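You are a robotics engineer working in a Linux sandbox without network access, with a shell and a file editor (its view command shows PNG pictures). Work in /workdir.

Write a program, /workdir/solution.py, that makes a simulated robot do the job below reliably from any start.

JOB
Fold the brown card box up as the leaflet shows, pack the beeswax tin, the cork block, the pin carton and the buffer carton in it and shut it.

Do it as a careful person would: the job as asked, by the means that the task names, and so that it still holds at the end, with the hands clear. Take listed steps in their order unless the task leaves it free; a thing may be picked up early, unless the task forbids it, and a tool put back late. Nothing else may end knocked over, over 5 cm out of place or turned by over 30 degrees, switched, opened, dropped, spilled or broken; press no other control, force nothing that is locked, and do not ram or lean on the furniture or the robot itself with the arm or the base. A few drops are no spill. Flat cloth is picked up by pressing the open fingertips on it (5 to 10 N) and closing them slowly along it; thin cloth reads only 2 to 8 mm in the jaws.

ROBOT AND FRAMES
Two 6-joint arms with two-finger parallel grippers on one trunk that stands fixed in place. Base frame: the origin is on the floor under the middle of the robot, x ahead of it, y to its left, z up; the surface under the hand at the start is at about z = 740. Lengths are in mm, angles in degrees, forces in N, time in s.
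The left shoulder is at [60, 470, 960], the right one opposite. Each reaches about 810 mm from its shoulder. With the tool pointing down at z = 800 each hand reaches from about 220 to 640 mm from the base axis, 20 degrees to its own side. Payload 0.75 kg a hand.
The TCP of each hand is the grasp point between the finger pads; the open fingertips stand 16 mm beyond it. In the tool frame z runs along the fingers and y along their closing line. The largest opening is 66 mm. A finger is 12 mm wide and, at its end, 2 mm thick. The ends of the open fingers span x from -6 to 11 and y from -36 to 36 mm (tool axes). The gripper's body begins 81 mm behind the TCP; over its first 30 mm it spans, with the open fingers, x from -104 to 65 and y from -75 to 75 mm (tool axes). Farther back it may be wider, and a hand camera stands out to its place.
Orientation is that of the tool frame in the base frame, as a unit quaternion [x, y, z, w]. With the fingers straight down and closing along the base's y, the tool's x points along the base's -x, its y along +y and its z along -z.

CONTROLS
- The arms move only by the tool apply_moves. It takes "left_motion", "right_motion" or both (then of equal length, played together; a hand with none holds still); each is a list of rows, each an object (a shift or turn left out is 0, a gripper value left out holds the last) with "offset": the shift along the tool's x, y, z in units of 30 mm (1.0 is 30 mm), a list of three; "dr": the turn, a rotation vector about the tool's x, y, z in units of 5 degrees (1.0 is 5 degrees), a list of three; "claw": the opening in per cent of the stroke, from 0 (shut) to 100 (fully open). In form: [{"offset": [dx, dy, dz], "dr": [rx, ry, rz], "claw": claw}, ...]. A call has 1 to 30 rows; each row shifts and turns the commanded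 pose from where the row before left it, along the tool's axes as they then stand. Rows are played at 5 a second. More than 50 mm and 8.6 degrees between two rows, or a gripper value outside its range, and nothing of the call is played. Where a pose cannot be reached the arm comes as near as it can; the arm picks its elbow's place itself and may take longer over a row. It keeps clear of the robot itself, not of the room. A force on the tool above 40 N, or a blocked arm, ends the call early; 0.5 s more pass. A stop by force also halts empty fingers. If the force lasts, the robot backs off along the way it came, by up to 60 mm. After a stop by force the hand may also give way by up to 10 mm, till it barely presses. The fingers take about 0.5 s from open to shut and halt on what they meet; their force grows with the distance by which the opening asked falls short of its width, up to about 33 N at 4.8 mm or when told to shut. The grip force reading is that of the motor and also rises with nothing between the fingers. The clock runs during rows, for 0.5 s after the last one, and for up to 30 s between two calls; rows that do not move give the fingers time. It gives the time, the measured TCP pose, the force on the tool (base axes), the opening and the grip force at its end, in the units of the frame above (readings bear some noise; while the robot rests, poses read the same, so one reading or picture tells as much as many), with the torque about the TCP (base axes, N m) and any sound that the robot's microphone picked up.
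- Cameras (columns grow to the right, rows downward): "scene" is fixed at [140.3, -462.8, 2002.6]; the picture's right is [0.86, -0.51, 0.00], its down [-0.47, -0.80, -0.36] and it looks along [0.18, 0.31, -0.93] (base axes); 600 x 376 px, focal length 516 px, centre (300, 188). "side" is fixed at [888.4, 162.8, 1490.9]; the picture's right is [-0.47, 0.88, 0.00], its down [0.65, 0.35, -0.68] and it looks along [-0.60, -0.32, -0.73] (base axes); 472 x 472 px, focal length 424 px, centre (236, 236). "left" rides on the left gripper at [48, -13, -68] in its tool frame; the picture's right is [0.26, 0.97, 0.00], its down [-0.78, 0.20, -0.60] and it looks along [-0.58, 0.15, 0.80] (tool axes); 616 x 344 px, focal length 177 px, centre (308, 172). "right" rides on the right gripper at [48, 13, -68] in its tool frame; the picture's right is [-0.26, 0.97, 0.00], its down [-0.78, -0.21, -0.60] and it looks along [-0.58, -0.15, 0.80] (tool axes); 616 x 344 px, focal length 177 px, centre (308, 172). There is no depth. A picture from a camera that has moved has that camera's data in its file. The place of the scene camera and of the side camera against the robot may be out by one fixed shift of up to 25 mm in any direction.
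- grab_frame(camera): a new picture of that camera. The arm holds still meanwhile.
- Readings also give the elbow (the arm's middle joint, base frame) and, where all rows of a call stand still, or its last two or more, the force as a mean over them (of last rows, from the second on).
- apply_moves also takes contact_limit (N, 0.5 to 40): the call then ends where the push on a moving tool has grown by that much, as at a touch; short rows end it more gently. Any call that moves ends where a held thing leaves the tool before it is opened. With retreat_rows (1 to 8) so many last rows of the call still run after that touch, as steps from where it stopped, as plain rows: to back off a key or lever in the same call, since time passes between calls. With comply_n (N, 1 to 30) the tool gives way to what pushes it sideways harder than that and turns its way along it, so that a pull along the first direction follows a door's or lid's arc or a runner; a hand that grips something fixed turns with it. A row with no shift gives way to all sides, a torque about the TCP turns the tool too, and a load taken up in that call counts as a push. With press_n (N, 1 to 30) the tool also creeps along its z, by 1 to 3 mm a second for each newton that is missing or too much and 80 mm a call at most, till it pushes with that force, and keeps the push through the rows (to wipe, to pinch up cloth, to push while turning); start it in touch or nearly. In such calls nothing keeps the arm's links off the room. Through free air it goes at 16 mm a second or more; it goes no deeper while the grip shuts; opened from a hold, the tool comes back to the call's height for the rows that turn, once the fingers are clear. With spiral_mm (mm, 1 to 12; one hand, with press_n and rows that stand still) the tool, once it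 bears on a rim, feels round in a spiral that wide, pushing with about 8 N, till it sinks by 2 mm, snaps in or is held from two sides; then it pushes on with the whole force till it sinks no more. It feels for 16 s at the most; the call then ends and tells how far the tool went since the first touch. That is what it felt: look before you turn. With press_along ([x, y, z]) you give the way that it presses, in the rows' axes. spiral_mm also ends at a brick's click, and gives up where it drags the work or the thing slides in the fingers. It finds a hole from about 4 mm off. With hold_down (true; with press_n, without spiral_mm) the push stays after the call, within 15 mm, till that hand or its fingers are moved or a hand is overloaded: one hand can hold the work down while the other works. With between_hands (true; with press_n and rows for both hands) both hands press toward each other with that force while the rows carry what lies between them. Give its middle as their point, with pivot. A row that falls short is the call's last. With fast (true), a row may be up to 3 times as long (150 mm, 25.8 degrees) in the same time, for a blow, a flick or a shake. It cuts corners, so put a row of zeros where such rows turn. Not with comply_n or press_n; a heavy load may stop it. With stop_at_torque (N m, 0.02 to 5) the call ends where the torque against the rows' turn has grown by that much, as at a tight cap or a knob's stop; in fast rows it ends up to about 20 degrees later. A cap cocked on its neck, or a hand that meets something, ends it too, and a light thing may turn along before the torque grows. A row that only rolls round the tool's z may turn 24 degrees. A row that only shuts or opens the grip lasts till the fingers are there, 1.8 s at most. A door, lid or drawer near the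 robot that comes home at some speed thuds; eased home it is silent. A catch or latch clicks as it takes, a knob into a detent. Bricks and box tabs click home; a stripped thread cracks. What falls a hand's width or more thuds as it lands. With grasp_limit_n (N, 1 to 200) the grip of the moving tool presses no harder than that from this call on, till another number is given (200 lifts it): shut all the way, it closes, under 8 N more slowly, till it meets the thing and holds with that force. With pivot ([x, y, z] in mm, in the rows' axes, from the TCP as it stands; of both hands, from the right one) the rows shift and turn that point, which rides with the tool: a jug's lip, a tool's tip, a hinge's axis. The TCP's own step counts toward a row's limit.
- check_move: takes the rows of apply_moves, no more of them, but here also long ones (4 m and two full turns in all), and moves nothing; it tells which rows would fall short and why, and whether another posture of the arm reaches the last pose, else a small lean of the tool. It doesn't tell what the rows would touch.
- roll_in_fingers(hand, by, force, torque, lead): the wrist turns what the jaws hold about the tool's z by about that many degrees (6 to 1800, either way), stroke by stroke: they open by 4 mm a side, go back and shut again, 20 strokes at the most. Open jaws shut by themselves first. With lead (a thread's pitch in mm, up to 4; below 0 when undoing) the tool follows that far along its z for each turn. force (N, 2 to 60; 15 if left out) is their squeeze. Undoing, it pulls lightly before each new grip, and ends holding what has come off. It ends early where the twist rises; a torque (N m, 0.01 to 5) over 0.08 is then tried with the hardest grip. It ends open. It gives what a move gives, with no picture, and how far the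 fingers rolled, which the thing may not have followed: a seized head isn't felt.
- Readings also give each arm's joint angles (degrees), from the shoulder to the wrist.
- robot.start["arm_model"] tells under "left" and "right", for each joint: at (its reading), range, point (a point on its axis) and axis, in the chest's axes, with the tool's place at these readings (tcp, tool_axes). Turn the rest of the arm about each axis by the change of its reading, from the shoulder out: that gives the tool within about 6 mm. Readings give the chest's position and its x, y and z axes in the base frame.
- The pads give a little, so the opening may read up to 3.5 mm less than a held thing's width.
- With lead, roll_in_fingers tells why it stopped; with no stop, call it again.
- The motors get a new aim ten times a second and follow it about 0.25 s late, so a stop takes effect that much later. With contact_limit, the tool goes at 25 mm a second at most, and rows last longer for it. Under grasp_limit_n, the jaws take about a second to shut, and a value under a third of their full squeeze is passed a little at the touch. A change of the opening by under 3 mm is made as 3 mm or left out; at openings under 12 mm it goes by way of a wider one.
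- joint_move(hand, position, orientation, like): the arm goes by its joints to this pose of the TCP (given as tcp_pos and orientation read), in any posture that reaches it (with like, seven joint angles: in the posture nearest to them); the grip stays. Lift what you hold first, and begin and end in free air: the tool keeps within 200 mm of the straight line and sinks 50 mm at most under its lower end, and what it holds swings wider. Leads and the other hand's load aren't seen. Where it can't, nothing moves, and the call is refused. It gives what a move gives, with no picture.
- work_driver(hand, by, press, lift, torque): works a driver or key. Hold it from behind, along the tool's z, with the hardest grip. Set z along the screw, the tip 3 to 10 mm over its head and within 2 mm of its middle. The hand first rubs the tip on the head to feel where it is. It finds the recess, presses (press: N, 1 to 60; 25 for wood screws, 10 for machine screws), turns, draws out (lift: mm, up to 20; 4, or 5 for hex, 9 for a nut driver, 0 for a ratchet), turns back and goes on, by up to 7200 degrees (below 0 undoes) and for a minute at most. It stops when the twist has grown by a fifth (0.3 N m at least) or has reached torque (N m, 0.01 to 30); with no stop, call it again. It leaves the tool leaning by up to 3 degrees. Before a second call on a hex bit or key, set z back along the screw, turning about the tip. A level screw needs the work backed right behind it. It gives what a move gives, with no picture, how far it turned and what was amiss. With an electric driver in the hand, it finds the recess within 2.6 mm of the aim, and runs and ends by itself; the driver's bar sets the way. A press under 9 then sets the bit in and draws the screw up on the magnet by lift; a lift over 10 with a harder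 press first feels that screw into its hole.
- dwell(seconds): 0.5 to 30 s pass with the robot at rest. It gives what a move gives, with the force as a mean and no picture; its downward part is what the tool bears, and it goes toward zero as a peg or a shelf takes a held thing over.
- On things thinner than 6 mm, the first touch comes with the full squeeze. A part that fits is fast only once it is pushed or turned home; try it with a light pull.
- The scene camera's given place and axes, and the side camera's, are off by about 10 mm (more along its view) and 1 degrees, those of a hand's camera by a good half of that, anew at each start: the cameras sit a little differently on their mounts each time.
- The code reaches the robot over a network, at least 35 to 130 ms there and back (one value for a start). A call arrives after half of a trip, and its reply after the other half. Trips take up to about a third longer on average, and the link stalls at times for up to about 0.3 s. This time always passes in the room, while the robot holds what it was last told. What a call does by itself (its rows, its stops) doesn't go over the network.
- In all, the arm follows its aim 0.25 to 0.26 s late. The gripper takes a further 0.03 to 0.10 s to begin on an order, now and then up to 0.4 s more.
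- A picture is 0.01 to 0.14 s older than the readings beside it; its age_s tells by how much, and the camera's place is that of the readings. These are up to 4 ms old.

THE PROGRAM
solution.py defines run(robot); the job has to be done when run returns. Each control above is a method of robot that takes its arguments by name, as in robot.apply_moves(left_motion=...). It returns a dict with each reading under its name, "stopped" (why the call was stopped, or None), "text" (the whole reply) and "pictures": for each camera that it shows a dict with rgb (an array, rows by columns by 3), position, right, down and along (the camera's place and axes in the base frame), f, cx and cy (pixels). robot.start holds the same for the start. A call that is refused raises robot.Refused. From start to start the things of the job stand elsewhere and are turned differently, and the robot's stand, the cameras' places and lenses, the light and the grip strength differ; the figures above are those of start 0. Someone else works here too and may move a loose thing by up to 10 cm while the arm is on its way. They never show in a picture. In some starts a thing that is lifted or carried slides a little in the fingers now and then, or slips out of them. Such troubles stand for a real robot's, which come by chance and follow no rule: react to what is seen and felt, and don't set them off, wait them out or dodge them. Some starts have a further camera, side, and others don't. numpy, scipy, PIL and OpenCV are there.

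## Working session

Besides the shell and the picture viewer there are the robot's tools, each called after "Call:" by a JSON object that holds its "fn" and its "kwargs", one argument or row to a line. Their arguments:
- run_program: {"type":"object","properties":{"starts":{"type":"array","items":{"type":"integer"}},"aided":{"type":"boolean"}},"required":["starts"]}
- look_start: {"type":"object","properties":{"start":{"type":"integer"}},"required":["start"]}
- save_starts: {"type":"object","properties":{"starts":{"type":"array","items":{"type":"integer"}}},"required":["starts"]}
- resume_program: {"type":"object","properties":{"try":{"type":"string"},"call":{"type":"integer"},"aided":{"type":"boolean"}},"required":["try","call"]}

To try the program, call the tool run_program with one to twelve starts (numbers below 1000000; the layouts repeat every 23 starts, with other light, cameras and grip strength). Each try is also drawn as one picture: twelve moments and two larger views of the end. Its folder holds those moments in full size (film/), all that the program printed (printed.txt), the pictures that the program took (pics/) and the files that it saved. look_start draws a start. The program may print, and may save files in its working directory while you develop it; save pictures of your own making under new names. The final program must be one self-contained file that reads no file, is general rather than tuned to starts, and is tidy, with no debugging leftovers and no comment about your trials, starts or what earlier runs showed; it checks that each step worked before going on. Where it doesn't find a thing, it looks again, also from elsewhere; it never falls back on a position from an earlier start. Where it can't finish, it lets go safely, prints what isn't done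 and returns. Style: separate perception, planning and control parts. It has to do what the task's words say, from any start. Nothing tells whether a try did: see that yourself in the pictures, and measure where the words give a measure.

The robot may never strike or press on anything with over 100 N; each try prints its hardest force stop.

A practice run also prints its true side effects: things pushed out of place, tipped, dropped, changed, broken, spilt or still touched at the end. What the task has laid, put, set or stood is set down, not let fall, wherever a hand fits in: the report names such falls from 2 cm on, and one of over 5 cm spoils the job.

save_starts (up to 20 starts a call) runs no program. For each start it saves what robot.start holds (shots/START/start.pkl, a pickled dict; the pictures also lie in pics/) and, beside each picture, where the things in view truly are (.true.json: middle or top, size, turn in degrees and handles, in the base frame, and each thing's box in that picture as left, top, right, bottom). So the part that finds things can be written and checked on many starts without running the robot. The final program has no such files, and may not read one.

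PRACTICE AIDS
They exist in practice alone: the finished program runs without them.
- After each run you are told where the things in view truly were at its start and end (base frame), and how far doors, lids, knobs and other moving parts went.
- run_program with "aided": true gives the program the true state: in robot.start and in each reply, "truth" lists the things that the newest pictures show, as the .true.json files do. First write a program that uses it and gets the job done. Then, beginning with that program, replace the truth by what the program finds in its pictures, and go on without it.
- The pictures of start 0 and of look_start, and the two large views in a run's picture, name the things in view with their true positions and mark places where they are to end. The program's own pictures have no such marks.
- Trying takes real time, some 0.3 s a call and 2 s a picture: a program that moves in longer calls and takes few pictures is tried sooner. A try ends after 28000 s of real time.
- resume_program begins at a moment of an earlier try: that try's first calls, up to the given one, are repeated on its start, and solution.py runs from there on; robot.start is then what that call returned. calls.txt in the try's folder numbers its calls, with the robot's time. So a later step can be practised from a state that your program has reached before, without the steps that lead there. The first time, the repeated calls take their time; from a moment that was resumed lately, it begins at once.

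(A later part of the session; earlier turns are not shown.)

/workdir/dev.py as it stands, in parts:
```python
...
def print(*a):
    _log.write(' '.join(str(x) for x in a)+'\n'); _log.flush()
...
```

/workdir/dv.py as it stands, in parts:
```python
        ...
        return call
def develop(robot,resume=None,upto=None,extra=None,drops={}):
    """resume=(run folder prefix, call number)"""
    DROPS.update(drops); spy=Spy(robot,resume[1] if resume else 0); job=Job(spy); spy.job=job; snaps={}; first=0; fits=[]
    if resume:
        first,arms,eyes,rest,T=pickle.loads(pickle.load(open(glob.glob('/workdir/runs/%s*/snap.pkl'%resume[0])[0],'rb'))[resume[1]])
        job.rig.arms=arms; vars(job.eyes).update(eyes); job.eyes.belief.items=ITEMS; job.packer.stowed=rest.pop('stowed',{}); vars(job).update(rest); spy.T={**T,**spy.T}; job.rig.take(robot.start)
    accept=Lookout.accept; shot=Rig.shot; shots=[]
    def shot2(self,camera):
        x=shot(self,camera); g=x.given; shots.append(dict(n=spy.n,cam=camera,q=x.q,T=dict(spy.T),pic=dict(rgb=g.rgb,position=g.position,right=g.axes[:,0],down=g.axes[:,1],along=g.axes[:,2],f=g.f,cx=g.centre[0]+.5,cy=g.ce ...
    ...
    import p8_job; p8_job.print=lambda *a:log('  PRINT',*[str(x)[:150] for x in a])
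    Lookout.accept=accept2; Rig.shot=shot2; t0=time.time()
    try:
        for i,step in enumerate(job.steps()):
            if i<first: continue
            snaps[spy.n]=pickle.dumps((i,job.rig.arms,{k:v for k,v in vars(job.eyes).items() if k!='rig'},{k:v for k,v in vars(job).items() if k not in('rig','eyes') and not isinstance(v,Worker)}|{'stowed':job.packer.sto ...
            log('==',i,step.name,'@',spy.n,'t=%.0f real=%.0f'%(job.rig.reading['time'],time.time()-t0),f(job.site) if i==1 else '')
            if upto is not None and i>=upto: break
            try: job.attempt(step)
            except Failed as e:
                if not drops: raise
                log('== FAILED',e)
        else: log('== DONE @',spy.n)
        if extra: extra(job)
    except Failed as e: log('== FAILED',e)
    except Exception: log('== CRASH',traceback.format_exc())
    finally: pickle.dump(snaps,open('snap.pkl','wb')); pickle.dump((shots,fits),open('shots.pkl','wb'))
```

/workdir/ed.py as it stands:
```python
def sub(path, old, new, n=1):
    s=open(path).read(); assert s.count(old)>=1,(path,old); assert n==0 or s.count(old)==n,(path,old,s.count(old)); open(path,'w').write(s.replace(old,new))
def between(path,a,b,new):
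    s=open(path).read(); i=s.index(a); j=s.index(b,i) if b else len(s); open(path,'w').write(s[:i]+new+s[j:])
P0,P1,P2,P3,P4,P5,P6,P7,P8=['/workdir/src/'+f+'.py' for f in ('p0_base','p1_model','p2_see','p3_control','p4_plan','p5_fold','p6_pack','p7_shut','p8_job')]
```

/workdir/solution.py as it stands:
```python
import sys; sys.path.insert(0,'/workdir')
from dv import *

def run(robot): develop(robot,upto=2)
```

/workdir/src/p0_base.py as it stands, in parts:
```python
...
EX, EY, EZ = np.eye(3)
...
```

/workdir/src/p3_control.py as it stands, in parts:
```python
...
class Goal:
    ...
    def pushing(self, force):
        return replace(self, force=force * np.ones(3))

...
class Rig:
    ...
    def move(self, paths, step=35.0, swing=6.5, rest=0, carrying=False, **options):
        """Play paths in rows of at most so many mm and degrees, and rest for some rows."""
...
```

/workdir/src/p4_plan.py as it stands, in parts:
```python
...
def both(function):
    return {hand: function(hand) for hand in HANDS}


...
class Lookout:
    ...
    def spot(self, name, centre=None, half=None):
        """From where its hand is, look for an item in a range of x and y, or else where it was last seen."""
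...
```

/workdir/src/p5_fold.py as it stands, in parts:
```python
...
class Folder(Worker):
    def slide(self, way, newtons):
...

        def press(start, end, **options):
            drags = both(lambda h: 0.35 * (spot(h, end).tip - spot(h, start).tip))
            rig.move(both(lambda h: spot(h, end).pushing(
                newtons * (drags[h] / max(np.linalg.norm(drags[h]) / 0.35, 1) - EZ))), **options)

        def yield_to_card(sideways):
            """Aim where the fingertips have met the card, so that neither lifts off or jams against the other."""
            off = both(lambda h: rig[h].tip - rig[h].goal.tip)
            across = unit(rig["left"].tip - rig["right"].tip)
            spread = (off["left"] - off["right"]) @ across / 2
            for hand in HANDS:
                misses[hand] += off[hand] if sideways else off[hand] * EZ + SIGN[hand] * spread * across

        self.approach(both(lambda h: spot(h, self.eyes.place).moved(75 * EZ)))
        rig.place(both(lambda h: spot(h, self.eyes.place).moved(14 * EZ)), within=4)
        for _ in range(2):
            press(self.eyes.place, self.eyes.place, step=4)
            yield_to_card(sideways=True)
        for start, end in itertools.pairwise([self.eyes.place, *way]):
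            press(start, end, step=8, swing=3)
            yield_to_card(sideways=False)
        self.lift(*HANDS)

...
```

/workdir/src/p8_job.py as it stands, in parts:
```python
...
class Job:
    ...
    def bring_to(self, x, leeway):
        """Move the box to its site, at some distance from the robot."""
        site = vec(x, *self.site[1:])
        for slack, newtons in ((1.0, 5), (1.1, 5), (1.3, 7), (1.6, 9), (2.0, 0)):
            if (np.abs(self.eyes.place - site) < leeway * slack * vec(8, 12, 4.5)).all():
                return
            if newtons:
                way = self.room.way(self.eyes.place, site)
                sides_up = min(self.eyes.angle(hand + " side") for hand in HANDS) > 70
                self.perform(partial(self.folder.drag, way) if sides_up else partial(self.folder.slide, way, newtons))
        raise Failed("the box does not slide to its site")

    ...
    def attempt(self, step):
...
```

```bash
cd /workdir; ./SL 103
```

```text
# 103_start460006 (331,-85,-2)
#14  L e(-3.7,3.5,0.2) P(7,-9,-16) R e(-2.0,-3.3,-1.9) P(3,7,-15)  | box=269,-84,-11 
#15  L e(-0.3,0.3,0.3) P(-6,5,-0) R e(0.1,0.5,0.3) P(1,2,-13)  | box=270,-84,-11 
#16  L e(-0.3,-0.5,0.1) P(5,-4,-8) R e(0.9,0.6,0.3) P(5,5,-9)  | box=280,-81,-10 
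#17  L e(1.3,0.0,-0.2) P(7,-4,-10) R e(2.1,0.2,-0.0) P(4,3,-7)  | box=289,-82,-9 
#18  L e(1.3,-1.0,0.0) P(8,-5,-9) R e(1.6,-0.4,-0.3) P(5,5,-7)  | box=296,-82,-8 
#19  L e(0.6,0.3,0.2) P(5,-2,-8) R e(1.8,0.4,-0.1) P(5,5,-11)  | box=304,-82,-7 
#20  L e(-3.2,-2.2,-0.2) P(-2,0,-3) R e(-5.8,-0.6,1.1) P(-1,-1,0)  | box=306,-82,-7 stopped in row 2 (right hand): the f
  PRINT Interrupted: stopped in row 2 (right hand): the force on the tool passed its limit at 40 N (the readings are fro
  FIT 94 0.65 241 base (302,-85,-7) off(-2.7,-3.3,0.0)  
#34  L e(-1.6,3.0,0.3) P(4,-5,-14) R e(-2.1,-1.9,-1.8) P(2,6,-13)  |  
#35  L e(-0.9,0.8,0.4) P(-5,5,-1) R e(-0.1,0.1,0.0) P(1,3,-15)  |  
#36  L e(7.2,6.2,1.7) P(1,-2,1) R e(1.2,0.5,0.4) P(3,1,-6)  | box=310,-82,-6 
#37  L e(3.4,5.1,-1.5) P(-4,6,0) R e(-0.8,2.1,-0.1) P(4,2,-7)  | box=311,-82,-5 
#38  L e(1.1,3.1,-0.3) P(-2,4,-6) R e(-1.8,3.1,-0.1) P(6,2,-6)  | box=313,-83,-4 
#39  L e(0.7,2.0,0.1) P(7,-4,-8) R e(0.1,2.0,0.2) P(4,2,-4)  | box=317,-84,-3 
#40  L e(-0.7,1.4,-0.3) P(7,-3,-10) R e(0.2,1.6,-0.4) P(6,3,-8)  | box=320,-85,-2 
#41  L e(-0.3,1.1,0.1) P(5,-3,-9) R e(0.1,1.1,0.1) P(6,4,-9)  | box=324,-85,-2 
#42  L e(-1.4,1.1,-0.0) P(5,-2,-9) R e(1.0,1.1,-0.4) P(5,4,-9)  | box=327,-86,-1 
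#43  L e(-1.2,0.1,0.1) P(6,-3,-8) R e(1.1,0.4,0.6) P(4,1,-6)  | box=331,-87,0 
  FIT 102 0.64 264 base (329,-89,-1) off(-3.1,-3.2,-0.6)  
# 103_start68 (340,-25,0)
#13  L e(-2.4,-0.3,-1.5) P(7,-2,-11) R e(0.2,-3.4,0.6) P(1,7,-15)  |  
#14  L e(-0.1,-0.2,0.1) P(-1,0,-4) R e(-0.2,-0.7,0.7) P(0,-5,-2)  |  
#15  L e(-0.8,-0.4,0.2) P(-7,1,-2) R e(-1.1,-1.8,-0.2) P(2,-3,-1)  | box=352,10,-27 
#16  L e(-0.3,0.8,-0.0) P(-6,-1,-2) R e(-1.0,-1.4,-0.1) P(1,-4,-2)  | box=350,6,-25 
#17  L e(-0.2,-0.6,0.1) P(-4,0,-2) R e(-1.8,-2.2,-0.1) P(1,-4,-2)  | box=347,1,-22 
#18  L e(-0.1,0.0,0.1) P(-5,0,-2) R e(-2.4,-1.8,-0.2) P(2,-3,-2)  | box=345,-3,-19 
#19  L e(-0.6,-0.3,0.0) P(-4,0,2) R e(-1.8,-2.0,0.1) P(0,-4,-0)  | box=342,-7,-16 
#20  L e(-0.8,-0.6,0.1) P(-5,0,-0) R e(0.7,-2.4,-0.1) P(1,-3,-0)  | box=340,-12,-13 
#21  L e(-1.6,-1.3,-0.1) P(-5,0,-1) R e(4.4,-3.5,0.2) P(0,-1,1)  | box=336,-16,-10 
#22  L e(-1.8,-1.2,0.1) P(-5,1,-1) R e(3.0,-2.2,-0.2) P(1,-2,-0)  | box=333,-18,-9 
  FIT 98 0.64 263 base (338,-21,-9) off(5.1,-1.9,0.2)  
#31  L e(-3.4,2.2,-1.3) P(5,-6,-14) R e(-1.0,-2.5,0.5) P(3,6,-17)  |  
#32  L e(-0.2,0.0,0.2) P(-2,1,-3) R e(-0.2,-0.1,0.3) P(-2,-3,-2)  |  
#33  L e(-0.5,0.7,0.1) P(-5,3,-1) R e(-1.3,0.3,-0.3) P(4,3,-8)  | box=332,-18,-8 
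#34  L e(-0.1,1.3,0.2) P(-5,3,-2) R e(-2.5,1.3,-0.1) P(6,5,-9)  | box=332,-18,-7 
#35  L e(0.1,1.9,-0.1) P(-5,2,-1) R e(-3.0,1.8,0.2) P(5,3,-6)  | box=333,-18,-7 
#36  L e(0.7,2.6,-0.1) P(-5,1,-2) R e(-3.0,1.9,-0.1) P(5,3,-8)  | box=333,-18,-6 
#37  L e(1.0,2.3,0.1) P(-6,2,-2) R e(-2.9,2.2,-0.0) P(5,2,-6)  | box=334,-18,-5 
#38  L e(1.2,2.6,-0.1) P(-5,1,-2) R e(-3.4,2.2,-0.0) P(7,4,-9)  | box=334,-19,-5 
#39  L e(1.3,2.9,-0.1) P(-5,1,-2) R e(-3.5,2.0,-0.2) P(4,3,-7)  | box=335,-19,-4 
#40  L e(1.1,2.8,0.1) P(-5,0,-3) R e(-3.4,2.9,0.2) P(6,4,-9)  | box=335,-19,-3 
  FIT 105 0.64 268 base (341,-22,-3) off(4.6,-1.7,0.2)  
```

```bash
cd /workdir; ls runs/103_start460006/pics/*.png | xargs -n1 basename | tr '\n' ' '; grep -A22 "^#20 " runs/103_start460006/text.txt | cut -c1-260 | grep -v "^left_\|chest"; python3 - <<'E'
import cv2,numpy as np,glob
P=sorted(glob.glob('runs/103_start460006/pics/*.png'))
sc=[p for p in P if 'scene' in p][-1]
h=[p for p in P if 'left' in p or 'right' in p]
im=np.vstack([cv2.resize(cv2.imread(sc)[60:330,100:520],(1232,792),interpolation=cv2.INTER_CUBIC)[:700],np.hstack([cv2.imread(h[6]),cv2.imread(h[7])])])
cv2.imwrite('v/a.png',im); print(sc,h[6:8])
E
```

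```text
000_left.png 000_right.png 000_scene.png 000_side.png 004_scene.png 010_left.png 011_right.png 014_left.png 015_right.png 034_left.png 035_right.png 038_left.png 039_right.png 055_left.png 056_right.png 059_left.png 060_right.png 062_left.png 063_right.png 066_left.png 067_right.png #20 time: 34.2
right_tcp_pos: [380.5, -182.8, 763.5]
right_orientation: [0.085, 0.98, 0.178, 0.027]
right_wrist_force: [1.1, 0.5, -0.1]
right_moment: [-0.02, 0.11, 0.04]
right_grip_width: 0.0
right_grasp_force: 0.0
right_joint angles: [35.7, 29.2, 0.0, 114.8, 34.7, 24.0, 15.0]
right_elbow: [220.8, -354.0, 1192.8]
left joints allow a turn about the tool's z of: [210.0, -140.0]
right joints allow a turn about the tool's z of: [160.0, -190.0]
stops so far: 1, the hardest at 40 N
stopped in row 2 (right hand): the force on the tool passed its limit at 40 N (the readings are from after the stop); the commanded pose is now the measured one
runs/103_start460006/pics/004_scene.png ['runs/103_start460006/pics/034_left.png', 'runs/103_start460006/pics/035_right.png']
```

View /workdir/v/a.png

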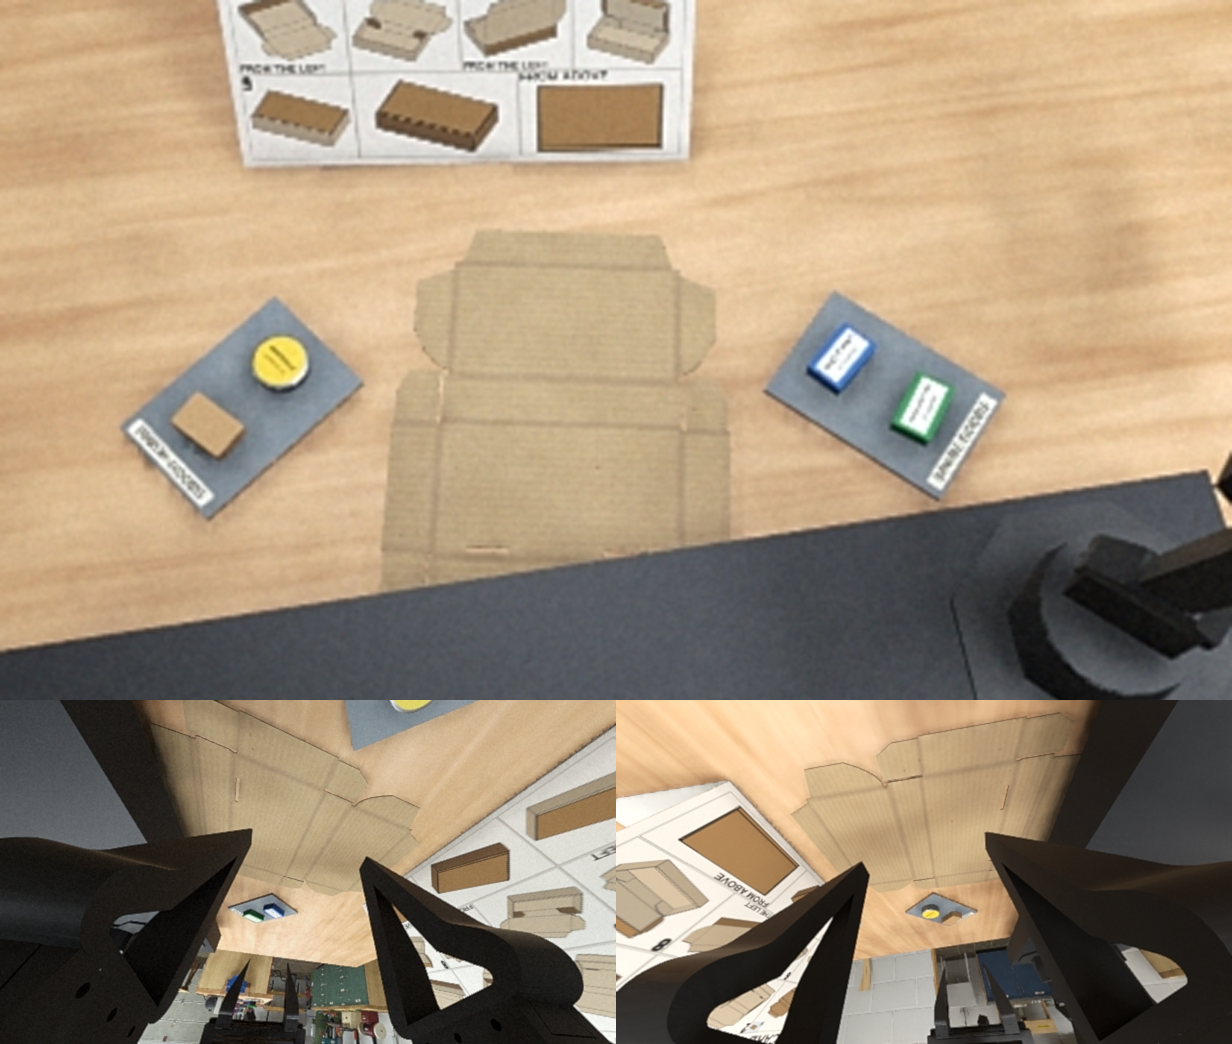

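```bash
cd /workdir; python3 - <<'E'
from ed import *
between(P5,'        def press(start, end','        def yield_to_card','''        def pressing(hand, start, end):
            shift = spot(hand, end).tip - spot(hand, start).tip
            return spot(hand, end).pushing(newtons * (0.35 * shift / max(np.linalg.norm(shift), 1) - EZ))

''')
sub(P5,'''            press(self.eyes.place, self.eyes.place, step=4)
''','''            rig.move(both(lambda h: pressing(h, self.eyes.place, self.eyes.place)), step=4)
''')
sub(P5,'''            press(start, end, step=8, swing=3)
''','''            rig.move(both(lambda h: pressing(h, start, end)), step=8, swing=3)
''')
sub(P8,'((1.0, 5), (1.1, 5), (1.3, 7), (1.6, 9), (2.0, 0))','((1.0, 6.5), (1.1, 7), (1.3, 8), (1.6, 10), (1.8, 12), (2.0, 0))')
sub('dv.py','drops={}):','drops={},before={}):')
sub('dv.py','''            try: job.attempt(step)
''','''            if i in before: before[i](job)
            try: job.attempt(step)
''')
E
grep "^==" runs/102_start4601/log.txt | sed -n 13,15p
n=$(grep "^== 12" runs/102_start4601/log.txt | sed 's/.*@ \([0-9]*\).*/\1/'); echo $n
./R "resume=('102_start4601',$n),upto=15,before={12:tip,13:tip}" "def tip(job):\n    job.folder.set_on('base'); job.eyes.expect(); job.eyes.survey()"; cat solution.py
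```

```text
== 12 fold the left wing in @ 219 t=679 real=561 
== 13 fold the right wing in @ 247 t=761 real=622 
== 14 set the box on its base @ 267 t=826 real=669 
219
import sys; sys.path.insert(0,'/workdir')
from dv import *
def tip(job):
    job.folder.set_on('base'); job.eyes.expect(); job.eyes.survey()
def run(robot): develop(robot,resume=('102_start4601',219),upto=15,before={12:tip,13:tip})
```

Call:
{"fn": "resume_program", "kwargs": {
  "try": "102_start4601",
  "call": 219,
  "aided": true
}}

```text
start 4601: the program ran to its end; ended at 979 s after 113 calls; force stops 0; side effects: none; picture: runs/104_start4601/film.png
truly, at the start (base frame, mm): brown card box middle [257.0, -84.0, 741.0], turned -115.0 degrees; beeswax tin middle [462.0, 240.0, 758.0], turned -47.0 degrees; brown card box inside top [259.0, -85.0, 743.0], turned -115.0 degrees; cork block middle [402.0, 183.0, 758.0], turned -39.0 degrees; pin carton middle [452.0, -425.0, 758.0], turned -134.0 degrees; buffer carton middle [388.0, -373.0, 758.0], turned -123.0 degrees; brown card box left side middle [311.0, 32.0, 741.0], turned to 0.0 degrees (shut 90.0, open 0.0); brown card box left front ear middle [233.0, 68.0, 741.0], turned to -0.0 degrees (shut 90.0, open 0.0); brown card box right lid wing middle [357.0, -260.0, 741.0], turned to 0.0 degrees (shut 90.0, open 0.0); brown card box left back ear middle [386.0, -2.0, 741.0], turned to 0.0 degrees (shut 90.0, open 0.0); brown card box front wall middle [182.0, -49.0, 741.0], turned to -0.0 degrees (shut 90.0, open 0.0); brown card box right back ear middle [279.0, -235.0, 741.0], turned to 0.0 degrees (shut 90.0, open 0.0); spare goods board middle [415.0, -395.0, 744.0], turned -129.0 degrees; brown card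 box wall top middle [159.0, -39.0, 741.0], turned to -0.0 degrees (shut 90.0, open 0.0); brown card box lid middle [404.0, -152.0, 741.0], turned to -0.0 degrees (shut 90.0, open 0.0); brown card box inner wall middle [137.0, -29.0, 741.0], turned to -0.0 degrees (shut 90.0, open 0.0)
truly, at the end (base frame, mm): brown card box middle [284.0, -73.0, 741.0], turned -85.0 degrees; beeswax tin middle [462.0, 240.0, 758.0], turned -47.0 degrees; brown card box inside top [286.0, -73.0, 743.0], turned -85.0 degrees; cork block middle [402.0, 183.0, 758.0], turned -39.0 degrees; pin carton middle [452.0, -425.0, 758.0], turned -134.0 degrees; buffer carton middle [388.0, -373.0, 758.0], turned -123.0 degrees; brown card box left lid wing middle [402.0, 36.0, 822.0], turned to 99.6 degrees (shut 90.0, open 0.0); brown card box right lid wing middle [418.0, -162.0, 822.0], turned to 100.2 degrees (shut 90.0, open 0.0); brown card box right side middle [293.0, -180.0, 763.0], turned to 88.6 degrees (shut 90.0, open 0.0); brown card box left back ear middle [337.0, 14.0, 763.0], turned to 87.4 degrees (shut 90.0, open 0.0); brown card box left side middle [276.0, 33.0, 763.0], turned to 88.6 degrees (shut 90.0, open 0.0); brown card box right back ear middle [350.0, -151.0, 763.0], turned to 87.8 degrees (shut 90.0, open 0.0); brown card box lid flap middle [456.0, -59.0, 864.0], turned to 61.4 degrees (shut 90.0, open 0.0); brown card box lid middle [419.0, -62.0, 809.0], turned to 0.6 degrees (shut 90.0, open 0.0); brown card box left front ear middle [220.0, 2.0, 764.0], turned to 89.7 degrees (shut 90.0, open 0.0); brown card box wall top middle [226.0, -78.0, 785.0], turned to 81.9 degrees (shut 90.0, open 0.0)
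truly, parts that move: brown card box left side turns from 90 (shut) to 0 (open) degrees: 0 at the start, 0 to 151.1 on the way, 88.6 at the end; brown card box left front ear turns from 90 (shut) to 0 (open) degrees: -0 at the start, -47.2 to 146.2 on the way, 89.7 at the end; brown card box right lid wing turns from 90 (shut) to 0 (open) degrees: 0 at the start, 0 to 166.9 on the way, 100.2 at the end; brown card box left back ear turns from 90 (shut) to 0 (open) degrees: 0 at the start, -47.2 to 146.2 on the way, 87.4 at the end; brown card box front wall turns from 90 (shut) to 0 (open) degrees: -0 at the start, -0 to 90.7 on the way, 89.4 at the end; brown card box right back ear turns from 90 (shut) to 0 (open) degrees: 0 at the start, -37 to 148.2 on the way, 87.8 at the end; brown card box wall top turns from 90 (shut) to 0 (open) degrees: -0 at the start, -0 to 98.2 on the way, 81.9 at the end; brown card box lid turns from 90 (shut) to 0 (open) degrees: -0 at the start, -0.8 to 3.7 on the way, 0.6 at the end
```

```bash
cd /workdir; grep -h "^==\|FIT\|PRINT\|set_on" runs/104*/log.txt | sed 's/ P([^)]*)//' | cut -c1-135
```

```text
== 12 fold the left wing in @ 219 t=679 real=0 
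#223 set_on:341 R(27.5,-29.6,55.3) e(-0.5,0.4,0.3)  |  
#224 set_on:342 R(0.1,-30.2,3.1) e(0.6,-0.2,0.1)  | box=256,-73,3 BW=42 
  FIT 94 0.63 254 base (253,-74,3) off(-3.0,-0.7,0.3) LBE=86(-1) RBE=88(+0) BW=42(-0) 
#232 set_on:341 R(119.7,-29.6,70.3) e(-0.4,0.4,-0.5)  |  
#233 set_on:342 R(150.4,-29.3,4.5) e(-1.1,0.7,1.5)  | box=258,-73,3/t43 
  FIT 97 0.66 240 lid (254,-74,3) off(-3.6,-0.9,0.0) LBE=86(-0) RBE=88(+0) BW=43(+1) 
  FIT 100 0.65 250 lid (256,-72,3) off(-3.9,-0.4,0.3) LBE=86(-1) RBE=88(+0) BW=43(+0) LW=98(-1) 
== 13 fold the right wing in @ 258 t=782 real=76 
#262 set_on:341 R(23.7,-29.1,52.2) e(-0.2,0.9,-0.1)  |  
#263 set_on:342 R(0.6,-29.3,2.9) e(1.1,0.7,-0.1)  | box=258,-72,3 
  FIT 99 0.64 257 base (255,-73,3) off(-3.4,-0.7,0.1) LBE=86(-1) RBE=88(+1) BW=41(+0) LW=98(-2) 
#271 set_on:341 R(121.7,-30.9,70.5) e(0.4,-0.9,0.7)  |  
#272 set_on:342 R(151.2,-28.9,4.7) e(-0.3,1.1,1.7)  | box=260,-72,3/t42 
  FIT 101 0.66 250 lid (255,-73,3) off(-4.2,0.1,-0.2) LBE=86(-0) RBE=88(-0) BW=42(+1) LW=99(-1) 
  FIT 102 0.64 261 lid (254,-70,3) off(-3.4,-0.2,-0.1) LBE=86(-0) RBE=88(+1) BW=43(+1) LW=99(-1) RW=100(+0) 
== 14 fold the flap @ 296 t=882 real=145 
  FIT 112 0.66 277 lid (282,-75,4) off(24.6,-5.1,1.6) LBE=85(-1) RBE=87(-0) BW=44(+2) LW=98(-1) RW=101(+1) 
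#311 set_on:341 R(26.6,-29.3,52.2) e(1.2,0.7,-1.1)  |  
#312 set_on:342 R(0.9,-29.6,2.7) e(1.4,0.4,-0.3)  | box=284,-74,5 
  FIT 101 0.64 260 base (281,-75,4) off(-2.9,-0.5,-0.6) LBE=87(+0) RBE=89(+1) BW=42(+0) LW=98(-2) RW=103(+3) 
  FIT 104 0.65 264 base (281,-74,5) off(-2.8,-0.5,-0.5) LBE=88(+0) RBE=90(+2) BW=43(+1) FLAP=59(-2) LW=98(-1) RW=103(+3) 
== 15 pack the beeswax tin @ 332 t=978 real=225 
```

```bash
cd /workdir; ./R ""; python3 -c "
import random; random.seed(7)
s=[random.randrange(3,43000)*23+k for k in range(23)]; random.shuffle(s); print(s[:12]); print(s[12:])"
```

```text
[639973, 109255, 129619, 653721, 87502, 878517, 764945, 630400, 56593, 105380, 807812, 72845]
[595196, 551272, 488175, 830688, 136800, 323691, 227448, 89170, 141940, 981229, 362843]
```

Call:
{"fn": "run_program", "kwargs": {
  "starts": [639973,109255,129619,653721,87502,878517,764945,630400,56593,105380,807812,72845],
  "aided": true
}}

```text
start 639973: the program ran to its end; ended at 814 s after 347 calls; force stops 0; side effects: none; picture: runs/105_start639973/film.png
truly, at the start (base frame, mm): brown card box middle [281.0, -66.0, 741.0], turned -70.0 degrees; beeswax tin middle [384.0, 229.0, 758.0], turned -87.0 degrees; brown card box inside top [283.0, -65.0, 743.0], turned -70.0 degrees; cork block middle [301.0, 225.0, 758.0], turned -79.0 degrees; pin carton middle [313.0, -396.0, 758.0], turned -172.0 degrees; buffer carton middle [295.0, -315.0, 758.0], turned -161.0 degrees; brown card box left back ear middle [316.0, 83.0, 741.0], turned to 0.0 degrees (shut 90.0, open 0.0); brown card box left lid wing middle [396.0, 101.0, 741.0], turned to 0.0 degrees (shut 90.0, open 0.0); brown card box left side middle [238.0, 55.0, 741.0], turned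 to 0.0 degrees (shut 90.0, open 0.0); finish goods board middle [336.0, 227.0, 744.0], turned -87.0 degrees; brown card box back wall middle [360.0, -37.0, 741.0], turned to -0.0 degrees (shut 90.0, open 0.0); brown card box lid middle [433.0, -11.0, 741.0], turned to -0.0 degrees (shut 90.0, open 0.0); brown card box lid flap middle [502.0, 14.0, 741.0], turned to 0.0 degrees (shut 90.0, open 0.0); brown card box left front ear middle [158.0, 26.0, 741.0], turned to -0.0 degrees (shut 90.0, open 0.0); spare goods board middle [303.0, -349.0, 744.0], turned -167.0 degrees; brown card box right side middle [325.0, -186.0, 741.0], turned to 0.0 degrees (shut 90.0, open 0.0)
truly, at the end (base frame, mm): brown card box middle [333.0, -109.0, 742.0], turned -96.0 degrees; beeswax tin middle [384.0, 229.0, 758.0], turned -87.0 degrees; brown card box inside top [335.0, -109.0, 743.0], turned -96.0 degrees; cork block middle [301.0, 225.0, 758.0], turned -79.0 degrees; pin carton middle [309.0, -410.0, 758.0], turned -178.0 degrees; buffer carton middle [299.0, -328.0, 758.0], turned -167.0 degrees; brown card box left side middle [344.0, -3.0, 763.0], turned to 88.4 degrees (shut 90.0, open 0.0); brown card box right back ear middle [384.0, -197.0, 764.0], turned to 87.9 degrees (shut 90.0, open 0.0); brown card box right side middle [323.0, -216.0, 763.0], turned to 88.5 degrees (shut 90.0, open 0.0); brown card box left back ear middle [402.0, -33.0, 764.0], turned to 83.3 degrees (shut 90.0, open 0.0); brown card box left front ear middle [283.0, -24.0, 764.0], turned to 89.8 degrees (shut 90.0, open 0.0); brown card box right front ear middle [268.0, -183.0, 764.0], turned to 89.6 degrees (shut 90.0, open 0.0); brown card box right lid wing middle [485.0, -242.0, 742.0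], turned to 0.3 degrees (shut 90.0, open 0.0); brown card box wall top middle [275.0, -103.0, 785.0], turned to 79.7 degrees (shut 90.0, open 0.0); spare goods board middle [303.0, -363.0, 744.0], turned -173.0 degrees; brown card box left lid wing middle [508.0, -8.0, 742.0], turned to 0.3 degrees (shut 90.0, open 0.0)
truly, parts that move: brown card box left back ear turns from 90 (shut) to 0 (open) degrees: 0 at the start, -36.2 to 139.8 on the way, 83.3 at the end; brown card box left lid wing turns from 90 (shut) to 0 (open) degrees: 0 at the start, 0 to 0.3 on the way, 0.3 at the end; brown card box left side turns from 90 (shut) to 0 (open) degrees: 0 at the start, 0 to 148.4 on the way, 88.4 at the end; brown card box back wall turns from 90 (shut) to 0 (open) degrees: -0 at the start, -0.2 to 0.4 on the way, -0.2 at the end; brown card box lid turns from 90 (shut) to 0 (open) degrees: -0 at the start, -0.1 to 0.4 on the way, 0 at the end; brown card box lid flap turns from 90 (shut) to 0 (open) degrees: 0 at the start, 0 to 0 on the way, 0 at the end; brown card box left front ear turns from 90 (shut) to 0 (open) degrees: -0 at the start, -36.3 to 146.3 on the way, 89.8 at the end; brown card box right side turns from 90 (shut) to 0 (open) degrees: 0 at the start, 0 to 147.1 on the way, 88.5 at the end

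start 109255: the program ran to its end; ended at 1231 s after 466 calls; force stops 1, the hardest at 40 N; side effects: none; picture: runs/105_start109255/film.png
truly, at the start (base frame, mm): brown card box middle [261.0, -46.0, 741.0], turned -99.0 degrees; beeswax tin middle [409.0, 264.0, 758.0], turned -3.0 degrees; brown card box inside top [263.0, -46.0, 743.0], turned -99.0 degrees; cork block middle [404.0, 181.0, 758.0], turned 5.0 degrees; pin carton middle [439.0, -376.0, 758.0], turned -120.0 degrees; buffer carton middle [364.0, -340.0, 758.0], turned -109.0 degrees; brown card box left back ear middle [363.0, 67.0, 741.0], turned to 0.0 degrees (shut 90.0, open 0.0); brown card box left side middle [281.0, 80.0, 741.0], turned to 0.0 degrees (shut 90.0, open 0.0); brown card box left lid wing middle [441.0, 44.0, 741.0], turned to 0.0 degrees (shut 90.0, open 0.0); brown card box back wall middle [343.0, -59.0, 741.0], turned to -0.0 degrees (shut 90.0, open 0.0); brown card box left front ear middle [197.0, 94.0, 741.0], turned to -0.0 degrees (shut 90.0, open 0.0); finish goods board middle [407.0, 216.0, 744.0], turned -3.0 degrees; brown card box lid middle [420.0, -72.0, 741.0], turned to -0.0 degrees (shut 90.0, open 0.0); brown card box right back ear middle [322.0, -185.0, 741.0], turned to 0.0 degrees (shut 90.0, open 0.0); brown card box front wall middle [179.0, -33.0, 741.0], turned to -0.0 degrees (shut 90.0, open 0.0); brown card box right lid wing middle [404.0, -188.0, 741.0], turned to 0.0 degrees (shut 90.0, open 0.0)
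truly, at the end (base frame, mm): brown card box middle [342.0, -40.0, 741.0], turned -88.0 degrees; beeswax tin middle [342.0, 25.0, 752.0], turned -93.0 degrees; brown card box inside top [343.0, -40.0, 743.0], turned -88.0 degrees; cork block middle [329.0, -35.0, 752.0], turned -91.0 degrees; pin carton middle [379.0, -49.0, 752.0], turned -88.0 degrees; buffer carton middle [333.0, -101.0, 752.0], turned -89.0 degrees; brown card box right lid wing middle [350.0, -139.0, 766.0], turned to 99.9 degrees (shut 90.0, open 0.0); brown card box right side middle [346.0, -147.0, 763.0], turned to 89.6 degrees (shut 90.0, open 0.0); brown card box left lid wing middle [343.0, 60.0, 766.0], turned to 97.1 degrees (shut 90.0, open 0.0); brown card box left side middle [338.0, 67.0, 763.0], turned to 89.6 degrees (shut 90.0, open 0.0); brown card box right back ear middle [403.0, -120.0, 763.0], turned to 89.3 degrees (shut 90.0, open 0.0); brown card box left back ear middle [397.0, 44.0, 763.0], turned to 89.3 degrees (shut 90.0, open 0.0); brown card box right front ear middle [286.0, -122.0, 763.0], turned to 89.5 degrees (shut 90.0, open 0.0); brown card box left front ear middle [280.0, 37.0, 763.0], turned to 89.5 degrees (shut 90.0, open 0.0); brown card box lid middle [349.0, -40.0, 782.0], turned to 95.3 degrees (shut 90.0, open 0.0); brown card box wall top middle [283.0, -42.0, 785.0], turned to 84.9 degrees (shut 90.0, open 0.0)
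truly, parts that move: brown card box left back ear turns from 90 (shut) to 0 (open) degrees: 0 at the start, -31.8 to 147.3 on the way, 89.3 at the end; brown card box left side turns from 90 (shut) to 0 (open) degrees: 0 at the start, 0 to 147.4 on the way, 89.6 at the end; brown card box left lid wing turns from 90 (shut) to 0 (open) degrees: 0 at the start, 0 to 163.1 on the way, 97.1 at the end; brown card box back wall turns from 90 (shut) to 0 (open) degrees: -0 at the start, -0.2 to 91.8 on the way, 87.3 at the end; brown card box left front ear turns from 90 (shut) to 0 (open) degrees: -0 at the start, -31.9 to 146.1 on the way, 89.5 at the end; brown card box lid turns from 90 (shut) to 0 (open) degrees: -0 at the start, -0.9 to 95.3 on the way, 95.3 at the end; brown card box right back ear turns from 90 (shut) to 0 (open) degrees: 0 at the start, -33.6 to 144.6 on the way, 89.3 at the end; brown card box front wall turns from 90 (shut) to 0 (open) degrees: -0 at the start, -0 to 90.7 on the way, 89.3 at the end

start 129619: the program ran to its end; ended at 1221 s after 442 calls; force stops 0; side effects: none; picture: runs/105_start129619/film.png
truly, at the start (base frame, mm): brown card box middle [322.0, -124.0, 741.0], turned -82.0 degrees; beeswax tin middle [354.0, 260.0, 758.0], turned 2.0 degrees; brown card box inside top [324.0, -123.0, 743.0], turned -82.0 degrees; cork block middle [356.0, 177.0, 758.0], turned 10.0 degrees; pin carton middle [450.0, -346.0, 758.0], turned -77.0 degrees; buffer carton middle [371.0, -372.0, 758.0], turned -66.0 degrees; brown card box right side middle [340.0, -250.0, 741.0], turned to 0.0 degrees (shut 90.0, open 0.0); brown card box right back ear middle [422.0, -239.0, 741.0], turned to 0.0 degrees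 (shut 90.0, open 0.0); spare goods board middle [404.0, -361.0, 744.0], turned -72.0 degrees; brown card box left back ear middle [387.0, 15.0, 741.0], turned to 0.0 degrees (shut 90.0, open 0.0); brown card box left side middle [305.0, 3.0, 741.0], turned to 0.0 degrees (shut 90.0, open 0.0); brown card box right lid wing middle [501.0, -218.0, 741.0], turned to 0.0 degrees (shut 90.0, open 0.0); brown card box right front ear middle [255.0, -262.0, 741.0], turned to -0.0 degrees (shut 90.0, open 0.0); brown card box left lid wing middle [469.0, 16.0, 741.0], turned to 0.0 degrees (shut 90.0, open 0.0); brown card box left front ear middle [220.0, -8.0, 741.0], turned to -0.0 degrees (shut 90.0, open 0.0); brown card box back wall middle [405.0, -112.0, 741.0], turned to -0.0 degrees (shut 90.0, open 0.0)
truly, at the end (base frame, mm): brown card box middle [346.0, -91.0, 741.0], turned -89.0 degrees; beeswax tin middle [345.0, -24.0, 752.0], turned -52.0 degrees; brown card box inside top [348.0, -91.0, 743.0], turned -89.0 degrees; cork block middle [330.0, -84.0, 752.0], turned -94.0 degrees; pin carton middle [381.0, -98.0, 752.0], turned -89.0 degrees; buffer carton middle [337.0, -152.0, 752.0], turned 91.0 degrees; brown card box right lid wing middle [353.0, -190.0, 766.0], turned to 97.8 degrees (shut 90.0, open 0.0); brown card box right side middle [348.0, -197.0, 763.0], turned to 89.7 degrees (shut 90.0, open 0.0); brown card box left lid wing middle [349.0, 10.0, 766.0], turned to 95.4 degrees (shut 90.0, open 0.0); brown card box left side middle [343.0, 16.0, 763.0], turned to 89.7 degrees (shut 90.0, open 0.0); brown card box right back ear middle [406.0, -171.0, 763.0], turned to 89.3 degrees (shut 90.0, open 0.0); brown card box left back ear middle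 [402.0, -7.0, 763.0], turned to 89.3 degrees (shut 90.0, open 0.0); brown card box right front ear middle [289.0, -172.0, 763.0], turned to 89.5 degrees (shut 90.0, open 0.0); brown card box left front ear middle [286.0, -13.0, 763.0], turned to 89.5 degrees (shut 90.0, open 0.0); brown card box lid middle [353.0, -90.0, 782.0], turned to 95.4 degrees (shut 90.0, open 0.0); brown card box wall top middle [287.0, -92.0, 785.0], turned to 83.6 degrees (shut 90.0, open 0.0)
truly, parts that move: brown card box right side turns from 90 (shut) to 0 (open) degrees: 0 at the start, 0 to 148.3 on the way, 89.7 at the end; brown card box right back ear turns from 90 (shut) to 0 (open) degrees: 0 at the start, -36.2 to 147.1 on the way, 89.3 at the end; brown card box left back ear turns from 90 (shut) to 0 (open) degrees: 0 at the start, -26.4 to 145.3 on the way, 89.3 at the end; brown card box left side turns from 90 (shut) to 0 (open) degrees: 0 at the start, 0 to 145.4 on the way, 89.7 at the end; brown card box right lid wing turns from 90 (shut) to 0 (open) degrees: 0 at the start, 0 to 164.5 on the way, 97.8 at the end; brown card box right front ear turns from 90 (shut) to 0 (open) degrees: -0 at the start, -36.3 to 145.8 on the way, 89.5 at the end; brown card box left lid wing turns from 90 (shut) to 0 (open) degrees: 0 at the start, 0 to 159.9 on the way, 95.4 at the end; brown card box left front ear turns from 90 (shut) to 0 (open) degrees: -0 at the start, -26.4 to 146 on the way, 89.5 at the end

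start 653721: the program ran to its end; ended at 1206 s after 441 calls; force stops 0; side effects: none; picture: runs/105_start653721/film.png
truly, at the start (base frame, mm): brown card box middle [314.0, -58.0, 741.0], turned -70.0 degrees; beeswax tin middle [442.0, 199.0, 758.0], turned -84.0 degrees; brown card box inside top [316.0, -58.0, 743.0], turned -70.0 degrees; cork block middle [359.0, 190.0, 758.0], turned -76.0 degrees; pin carton middle [425.0, -366.0, 758.0], turned -58.0 degrees; buffer carton middle [359.0, -416.0, 758.0], turned -47.0 degrees; brown card box left back ear middle [347.0, 90.0, 741.0], turned to 0.0 degrees (shut 90.0, open 0.0); brown card box left side middle [270.0, 62.0, 741.0], turned to 0.0 degrees (shut 90.0, open 0.0); brown card box back wall middle [392.0, -29.0, 741.0], turned to -0.0 degrees (shut 90.0, open 0.0); brown card box left lid wing middle [427.0, 109.0, 741.0], turned to 0.0 degrees (shut 90.0, open 0.0); brown card box right side middle [359.0, -178.0, 741.0], turned to 0.0 degrees (shut 90.0, open 0.0); spare goods board middle [387.0, -395.0, 744.0], turned -53.0 degrees; brown card box lid middle [465.0, -2.0, 741.0], turned to -0.0 degrees (shut 90.0, open 0.0); brown card box right back ear middle [436.0, -149.0, 741.0], turned to 0.0 degrees (shut 90.0, open 0.0); brown card box right front ear middle [279.0, -208.0, 741.0], turned to -0.0 degrees (shut 90.0, open 0.0); finish goods board middle [394.0, 194.0, 744.0], turned -84.0 degrees
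truly, at the end (base frame, mm): brown card box middle [343.0, -102.0, 741.0], turned -85.0 degrees; beeswax tin middle [341.0, -38.0, 752.0], turned -134.0 degrees; brown card box inside top [345.0, -101.0, 743.0], turned -85.0 degrees; cork block middle [328.0, -97.0, 752.0], turned -87.0 degrees; pin carton middle [379.0, -107.0, 752.0], turned 94.0 degrees; buffer carton middle [339.0, -163.0, 752.0], turned 94.0 degrees; brown card box right lid wing middle [357.0, -201.0, 766.0], turned to 96.2 degrees (shut 90.0, open 0.0); brown card box right side middle [352.0, -208.0, 763.0], turned to 89.7 degrees (shut 90.0, open 0.0); brown card box left lid wing middle [340.0, -1.0, 766.0], turned to 95.4 degrees (shut 90.0, open 0.0); brown card box left side middle [334.0, 5.0, 763.0], turned to 89.7 degrees (shut 90.0, open 0.0); brown card box left back ear middle [394.0, -15.0, 763.0], turned to 89.3 degrees (shut 90.0, open 0.0); brown card box right back ear middle [408.0, -178.0, 763.0], turned to 89.3 degrees (shut 90.0, open 0.0); brown card box right front ear middle [292.0, -186.0, 763.0], turned to 89.5 degrees (shut 90.0, open 0.0); brown card box left front ear middle [278.0, -27.0, 763.0], turned to 89.5 degrees (shut 90.0, open 0.0); brown card box lid middle [350.0, -101.0, 782.0], turned to 95.4 degrees (shut 90.0, open 0.0); brown card box wall top middle [285.0, -107.0, 785.0], turned to 83.0 degrees (shut 90.0, open 0.0)
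truly, parts that move: brown card box left back ear turns from 90 (shut) to 0 (open) degrees: 0 at the start, -25 to 142.6 on the way, 89.3 at the end; brown card box left side turns from 90 (shut) to 0 (open) degrees: 0 at the start, 0 to 144.9 on the way, 89.7 at the end; brown card box back wall turns from 90 (shut) to 0 (open) degrees: -0 at the start, -0.1 to 91.8 on the way, 87.3 at the end; brown card box left lid wing turns from 90 (shut) to 0 (open) degrees: 0 at the start, 0 to 159.8 on the way, 95.4 at the end; brown card box right side turns from 90 (shut) to 0 (open) degrees: 0 at the start, 0 to 148.5 on the way, 89.7 at the end; brown card box lid turns from 90 (shut) to 0 (open) degrees: -0 at the start, -0.8 to 95.4 on the way, 95.4 at the end; brown card box right back ear turns from 90 (shut) to 0 (open) degrees: 0 at the start, -36.7 to 147.2 on the way, 89.3 at the end; brown card box right front ear turns from 90 (shut) to 0 (open) degrees: -0 at the start, -36.8 to 145.7 on the way, 89.5 at the end

start 87502: the program ran to its end; ended at 1220 s after 472 calls; force stops 0; side effects: none; picture: runs/105_start87502/film.png
truly, at the start (base frame, mm): brown card box middle [280.0, -70.0, 741.0], turned -64.0 degrees; beeswax tin middle [388.0, 239.0, 758.0], turned 116.0 degrees; brown card box inside top [281.0, -70.0, 743.0], turned -64.0 degrees; cork block middle [462.0, 276.0, 758.0], turned 124.0 degrees; pin carton middle [439.0, -334.0, 758.0], turned -77.0 degrees; buffer carton middle [360.0, -359.0, 758.0], turned -66.0 degrees; brown card box right side middle [336.0, -186.0, 741.0], turned to 0.0 degrees (shut 90.0, open 0.0); brown card box right back ear middle [410.0, -149.0, 741.0], turned to 0.0 degrees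 (shut 90.0, open 0.0); brown card box right front ear middle [259.0, -223.0, 741.0], turned to -0.0 degrees (shut 90.0, open 0.0); spare goods board middle [393.0, -348.0, 744.0], turned -72.0 degrees; brown card box left back ear middle [298.0, 81.0, 741.0], turned to 0.0 degrees (shut 90.0, open 0.0); brown card box left side middle [224.0, 45.0, 741.0], turned to 0.0 degrees (shut 90.0, open 0.0); brown card box left lid wing middle [376.0, 107.0, 741.0], turned to 0.0 degrees (shut 90.0, open 0.0); brown card box right lid wing middle [479.0, -105.0, 741.0], turned to 0.0 degrees (shut 90.0, open 0.0); brown card box back wall middle [355.0, -34.0, 741.0], turned to -0.0 degrees (shut 90.0, open 0.0); brown card box front wall middle [205.0, -107.0, 741.0], turned to -0.0 degrees (shut 90.0, open 0.0)
truly, at the end (base frame, mm): brown card box middle [354.0, -53.0, 741.0], turned -86.0 degrees; beeswax tin middle [353.0, 11.0, 752.0], turned 35.0 degrees; brown card box inside top [356.0, -53.0, 743.0], turned -86.0 degrees; cork block middle [339.0, -46.0, 752.0], turned 92.0 degrees; pin carton middle [390.0, -58.0, 752.0], turned -86.0 degrees; buffer carton middle [347.0, -119.0, 752.0], turned 94.0 degrees; brown card box right lid wing middle [367.0, -152.0, 766.0], turned to 97.6 degrees (shut 90.0, open 0.0); brown card box right side middle [362.0, -160.0, 763.0], turned to 89.7 degrees (shut 90.0, open 0.0); brown card box left lid wing middle [352.0, 46.0, 766.0], turned to 102.2 degrees (shut 90.0, open 0.0); brown card box left side middle [347.0, 53.0, 763.0], turned to 89.7 degrees (shut 90.0, open 0.0); brown card box left back ear middle [407.0, 33.0, 763.0], turned to 89.3 degrees (shut 90.0, open 0.0); brown card box right back ear middle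 [419.0, -131.0, 763.0], turned to 89.3 degrees (shut 90.0, open 0.0); brown card box right front ear middle [302.0, -137.0, 763.0], turned to 89.5 degrees (shut 90.0, open 0.0); brown card box lid middle [361.0, -53.0, 782.0], turned to 95.3 degrees (shut 90.0, open 0.0); brown card box wall top middle [296.0, -57.0, 785.0], turned to 82.8 degrees (shut 90.0, open 0.0); brown card box back wall middle [417.0, -49.0, 763.0], turned to 87.3 degrees (shut 90.0, open 0.0)
truly, parts that move: brown card box right side turns from 90 (shut) to 0 (open) degrees: 0 at the start, 0 to 145.9 on the way, 89.7 at the end; brown card box right back ear turns from 90 (shut) to 0 (open) degrees: 0 at the start, -27.8 to 147.7 on the way, 89.3 at the end; brown card box right front ear turns from 90 (shut) to 0 (open) degrees: -0 at the start, -27.9 to 146.2 on the way, 89.5 at the end; brown card box left back ear turns from 90 (shut) to 0 (open) degrees: 0 at the start, -44.2 to 146 on the way, 89.3 at the end; brown card box left side turns from 90 (shut) to 0 (open) degrees: 0 at the start, 0 to 150.3 on the way, 89.7 at the end; brown card box left lid wing turns from 90 (shut) to 0 (open) degrees: 0 at the start, 0 to 171.1 on the way, 102.2 at the end; brown card box right lid wing turns from 90 (shut) to 0 (open) degrees: 0 at the start, 0 to 163.5 on the way, 97.6 at the end; brown card box back wall turns from 90 (shut) to 0 (open) degrees: -0 at the start, -0.3 to 91.7 on the way, 87.3 at the end

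start 878517: the program ran to its end; ended at 1240 s after 474 calls; force stops 0; side effects: none; picture: runs/105_start878517/film.png
truly, at the start (base frame, mm): brown card box middle [337.0, -117.0, 741.0], turned -81.0 degrees; beeswax tin middle [430.0, 264.0, 758.0], turned 15.0 degrees; brown card box inside top [338.0, -117.0, 743.0], turned -81.0 degrees; cork block middle [452.0, 184.0, 758.0], turned 23.0 degrees; pin carton middle [533.0, -396.0, 758.0], turned -109.0 degrees; buffer carton middle [452.0, -377.0, 758.0], turned -98.0 degrees; brown card box right back ear middle [439.0, -230.0, 741.0], turned to 0.0 degrees (shut 90.0, open 0.0); brown card box right side middle [357.0, -244.0, 741.0], turned to 0.0 degrees (shut 90.0, open 0.0); brown card box right lid wing middle [517.0, -207.0, 741.0], turned to 0.0 degrees (shut 90.0, open 0.0); spare goods board middle [486.0, -385.0, 744.0], turned -104.0 degrees; brown card box right front ear middle [273.0, -258.0, 741.0], turned to -0.0 degrees (shut 90.0, open 0.0); brown card box back wall middle [419.0, -104.0, 741.0], turned to -0.0 degrees (shut 90.0, open 0.0); brown card box left side middle [316.0, 9.0, 741.0], turned to 0.0 degrees (shut 90.0, open 0.0); brown card box left front ear middle [232.0, -5.0, 741.0], turned to -0.0 degrees (shut 90.0, open 0.0); brown card box lid middle [496.0, -91.0, 741.0], turned to -0.0 degrees (shut 90.0, open 0.0); brown card box left back ear middle [398.0, 22.0, 741.0], turned to 0.0 degrees (shut 90.0, open 0.0)
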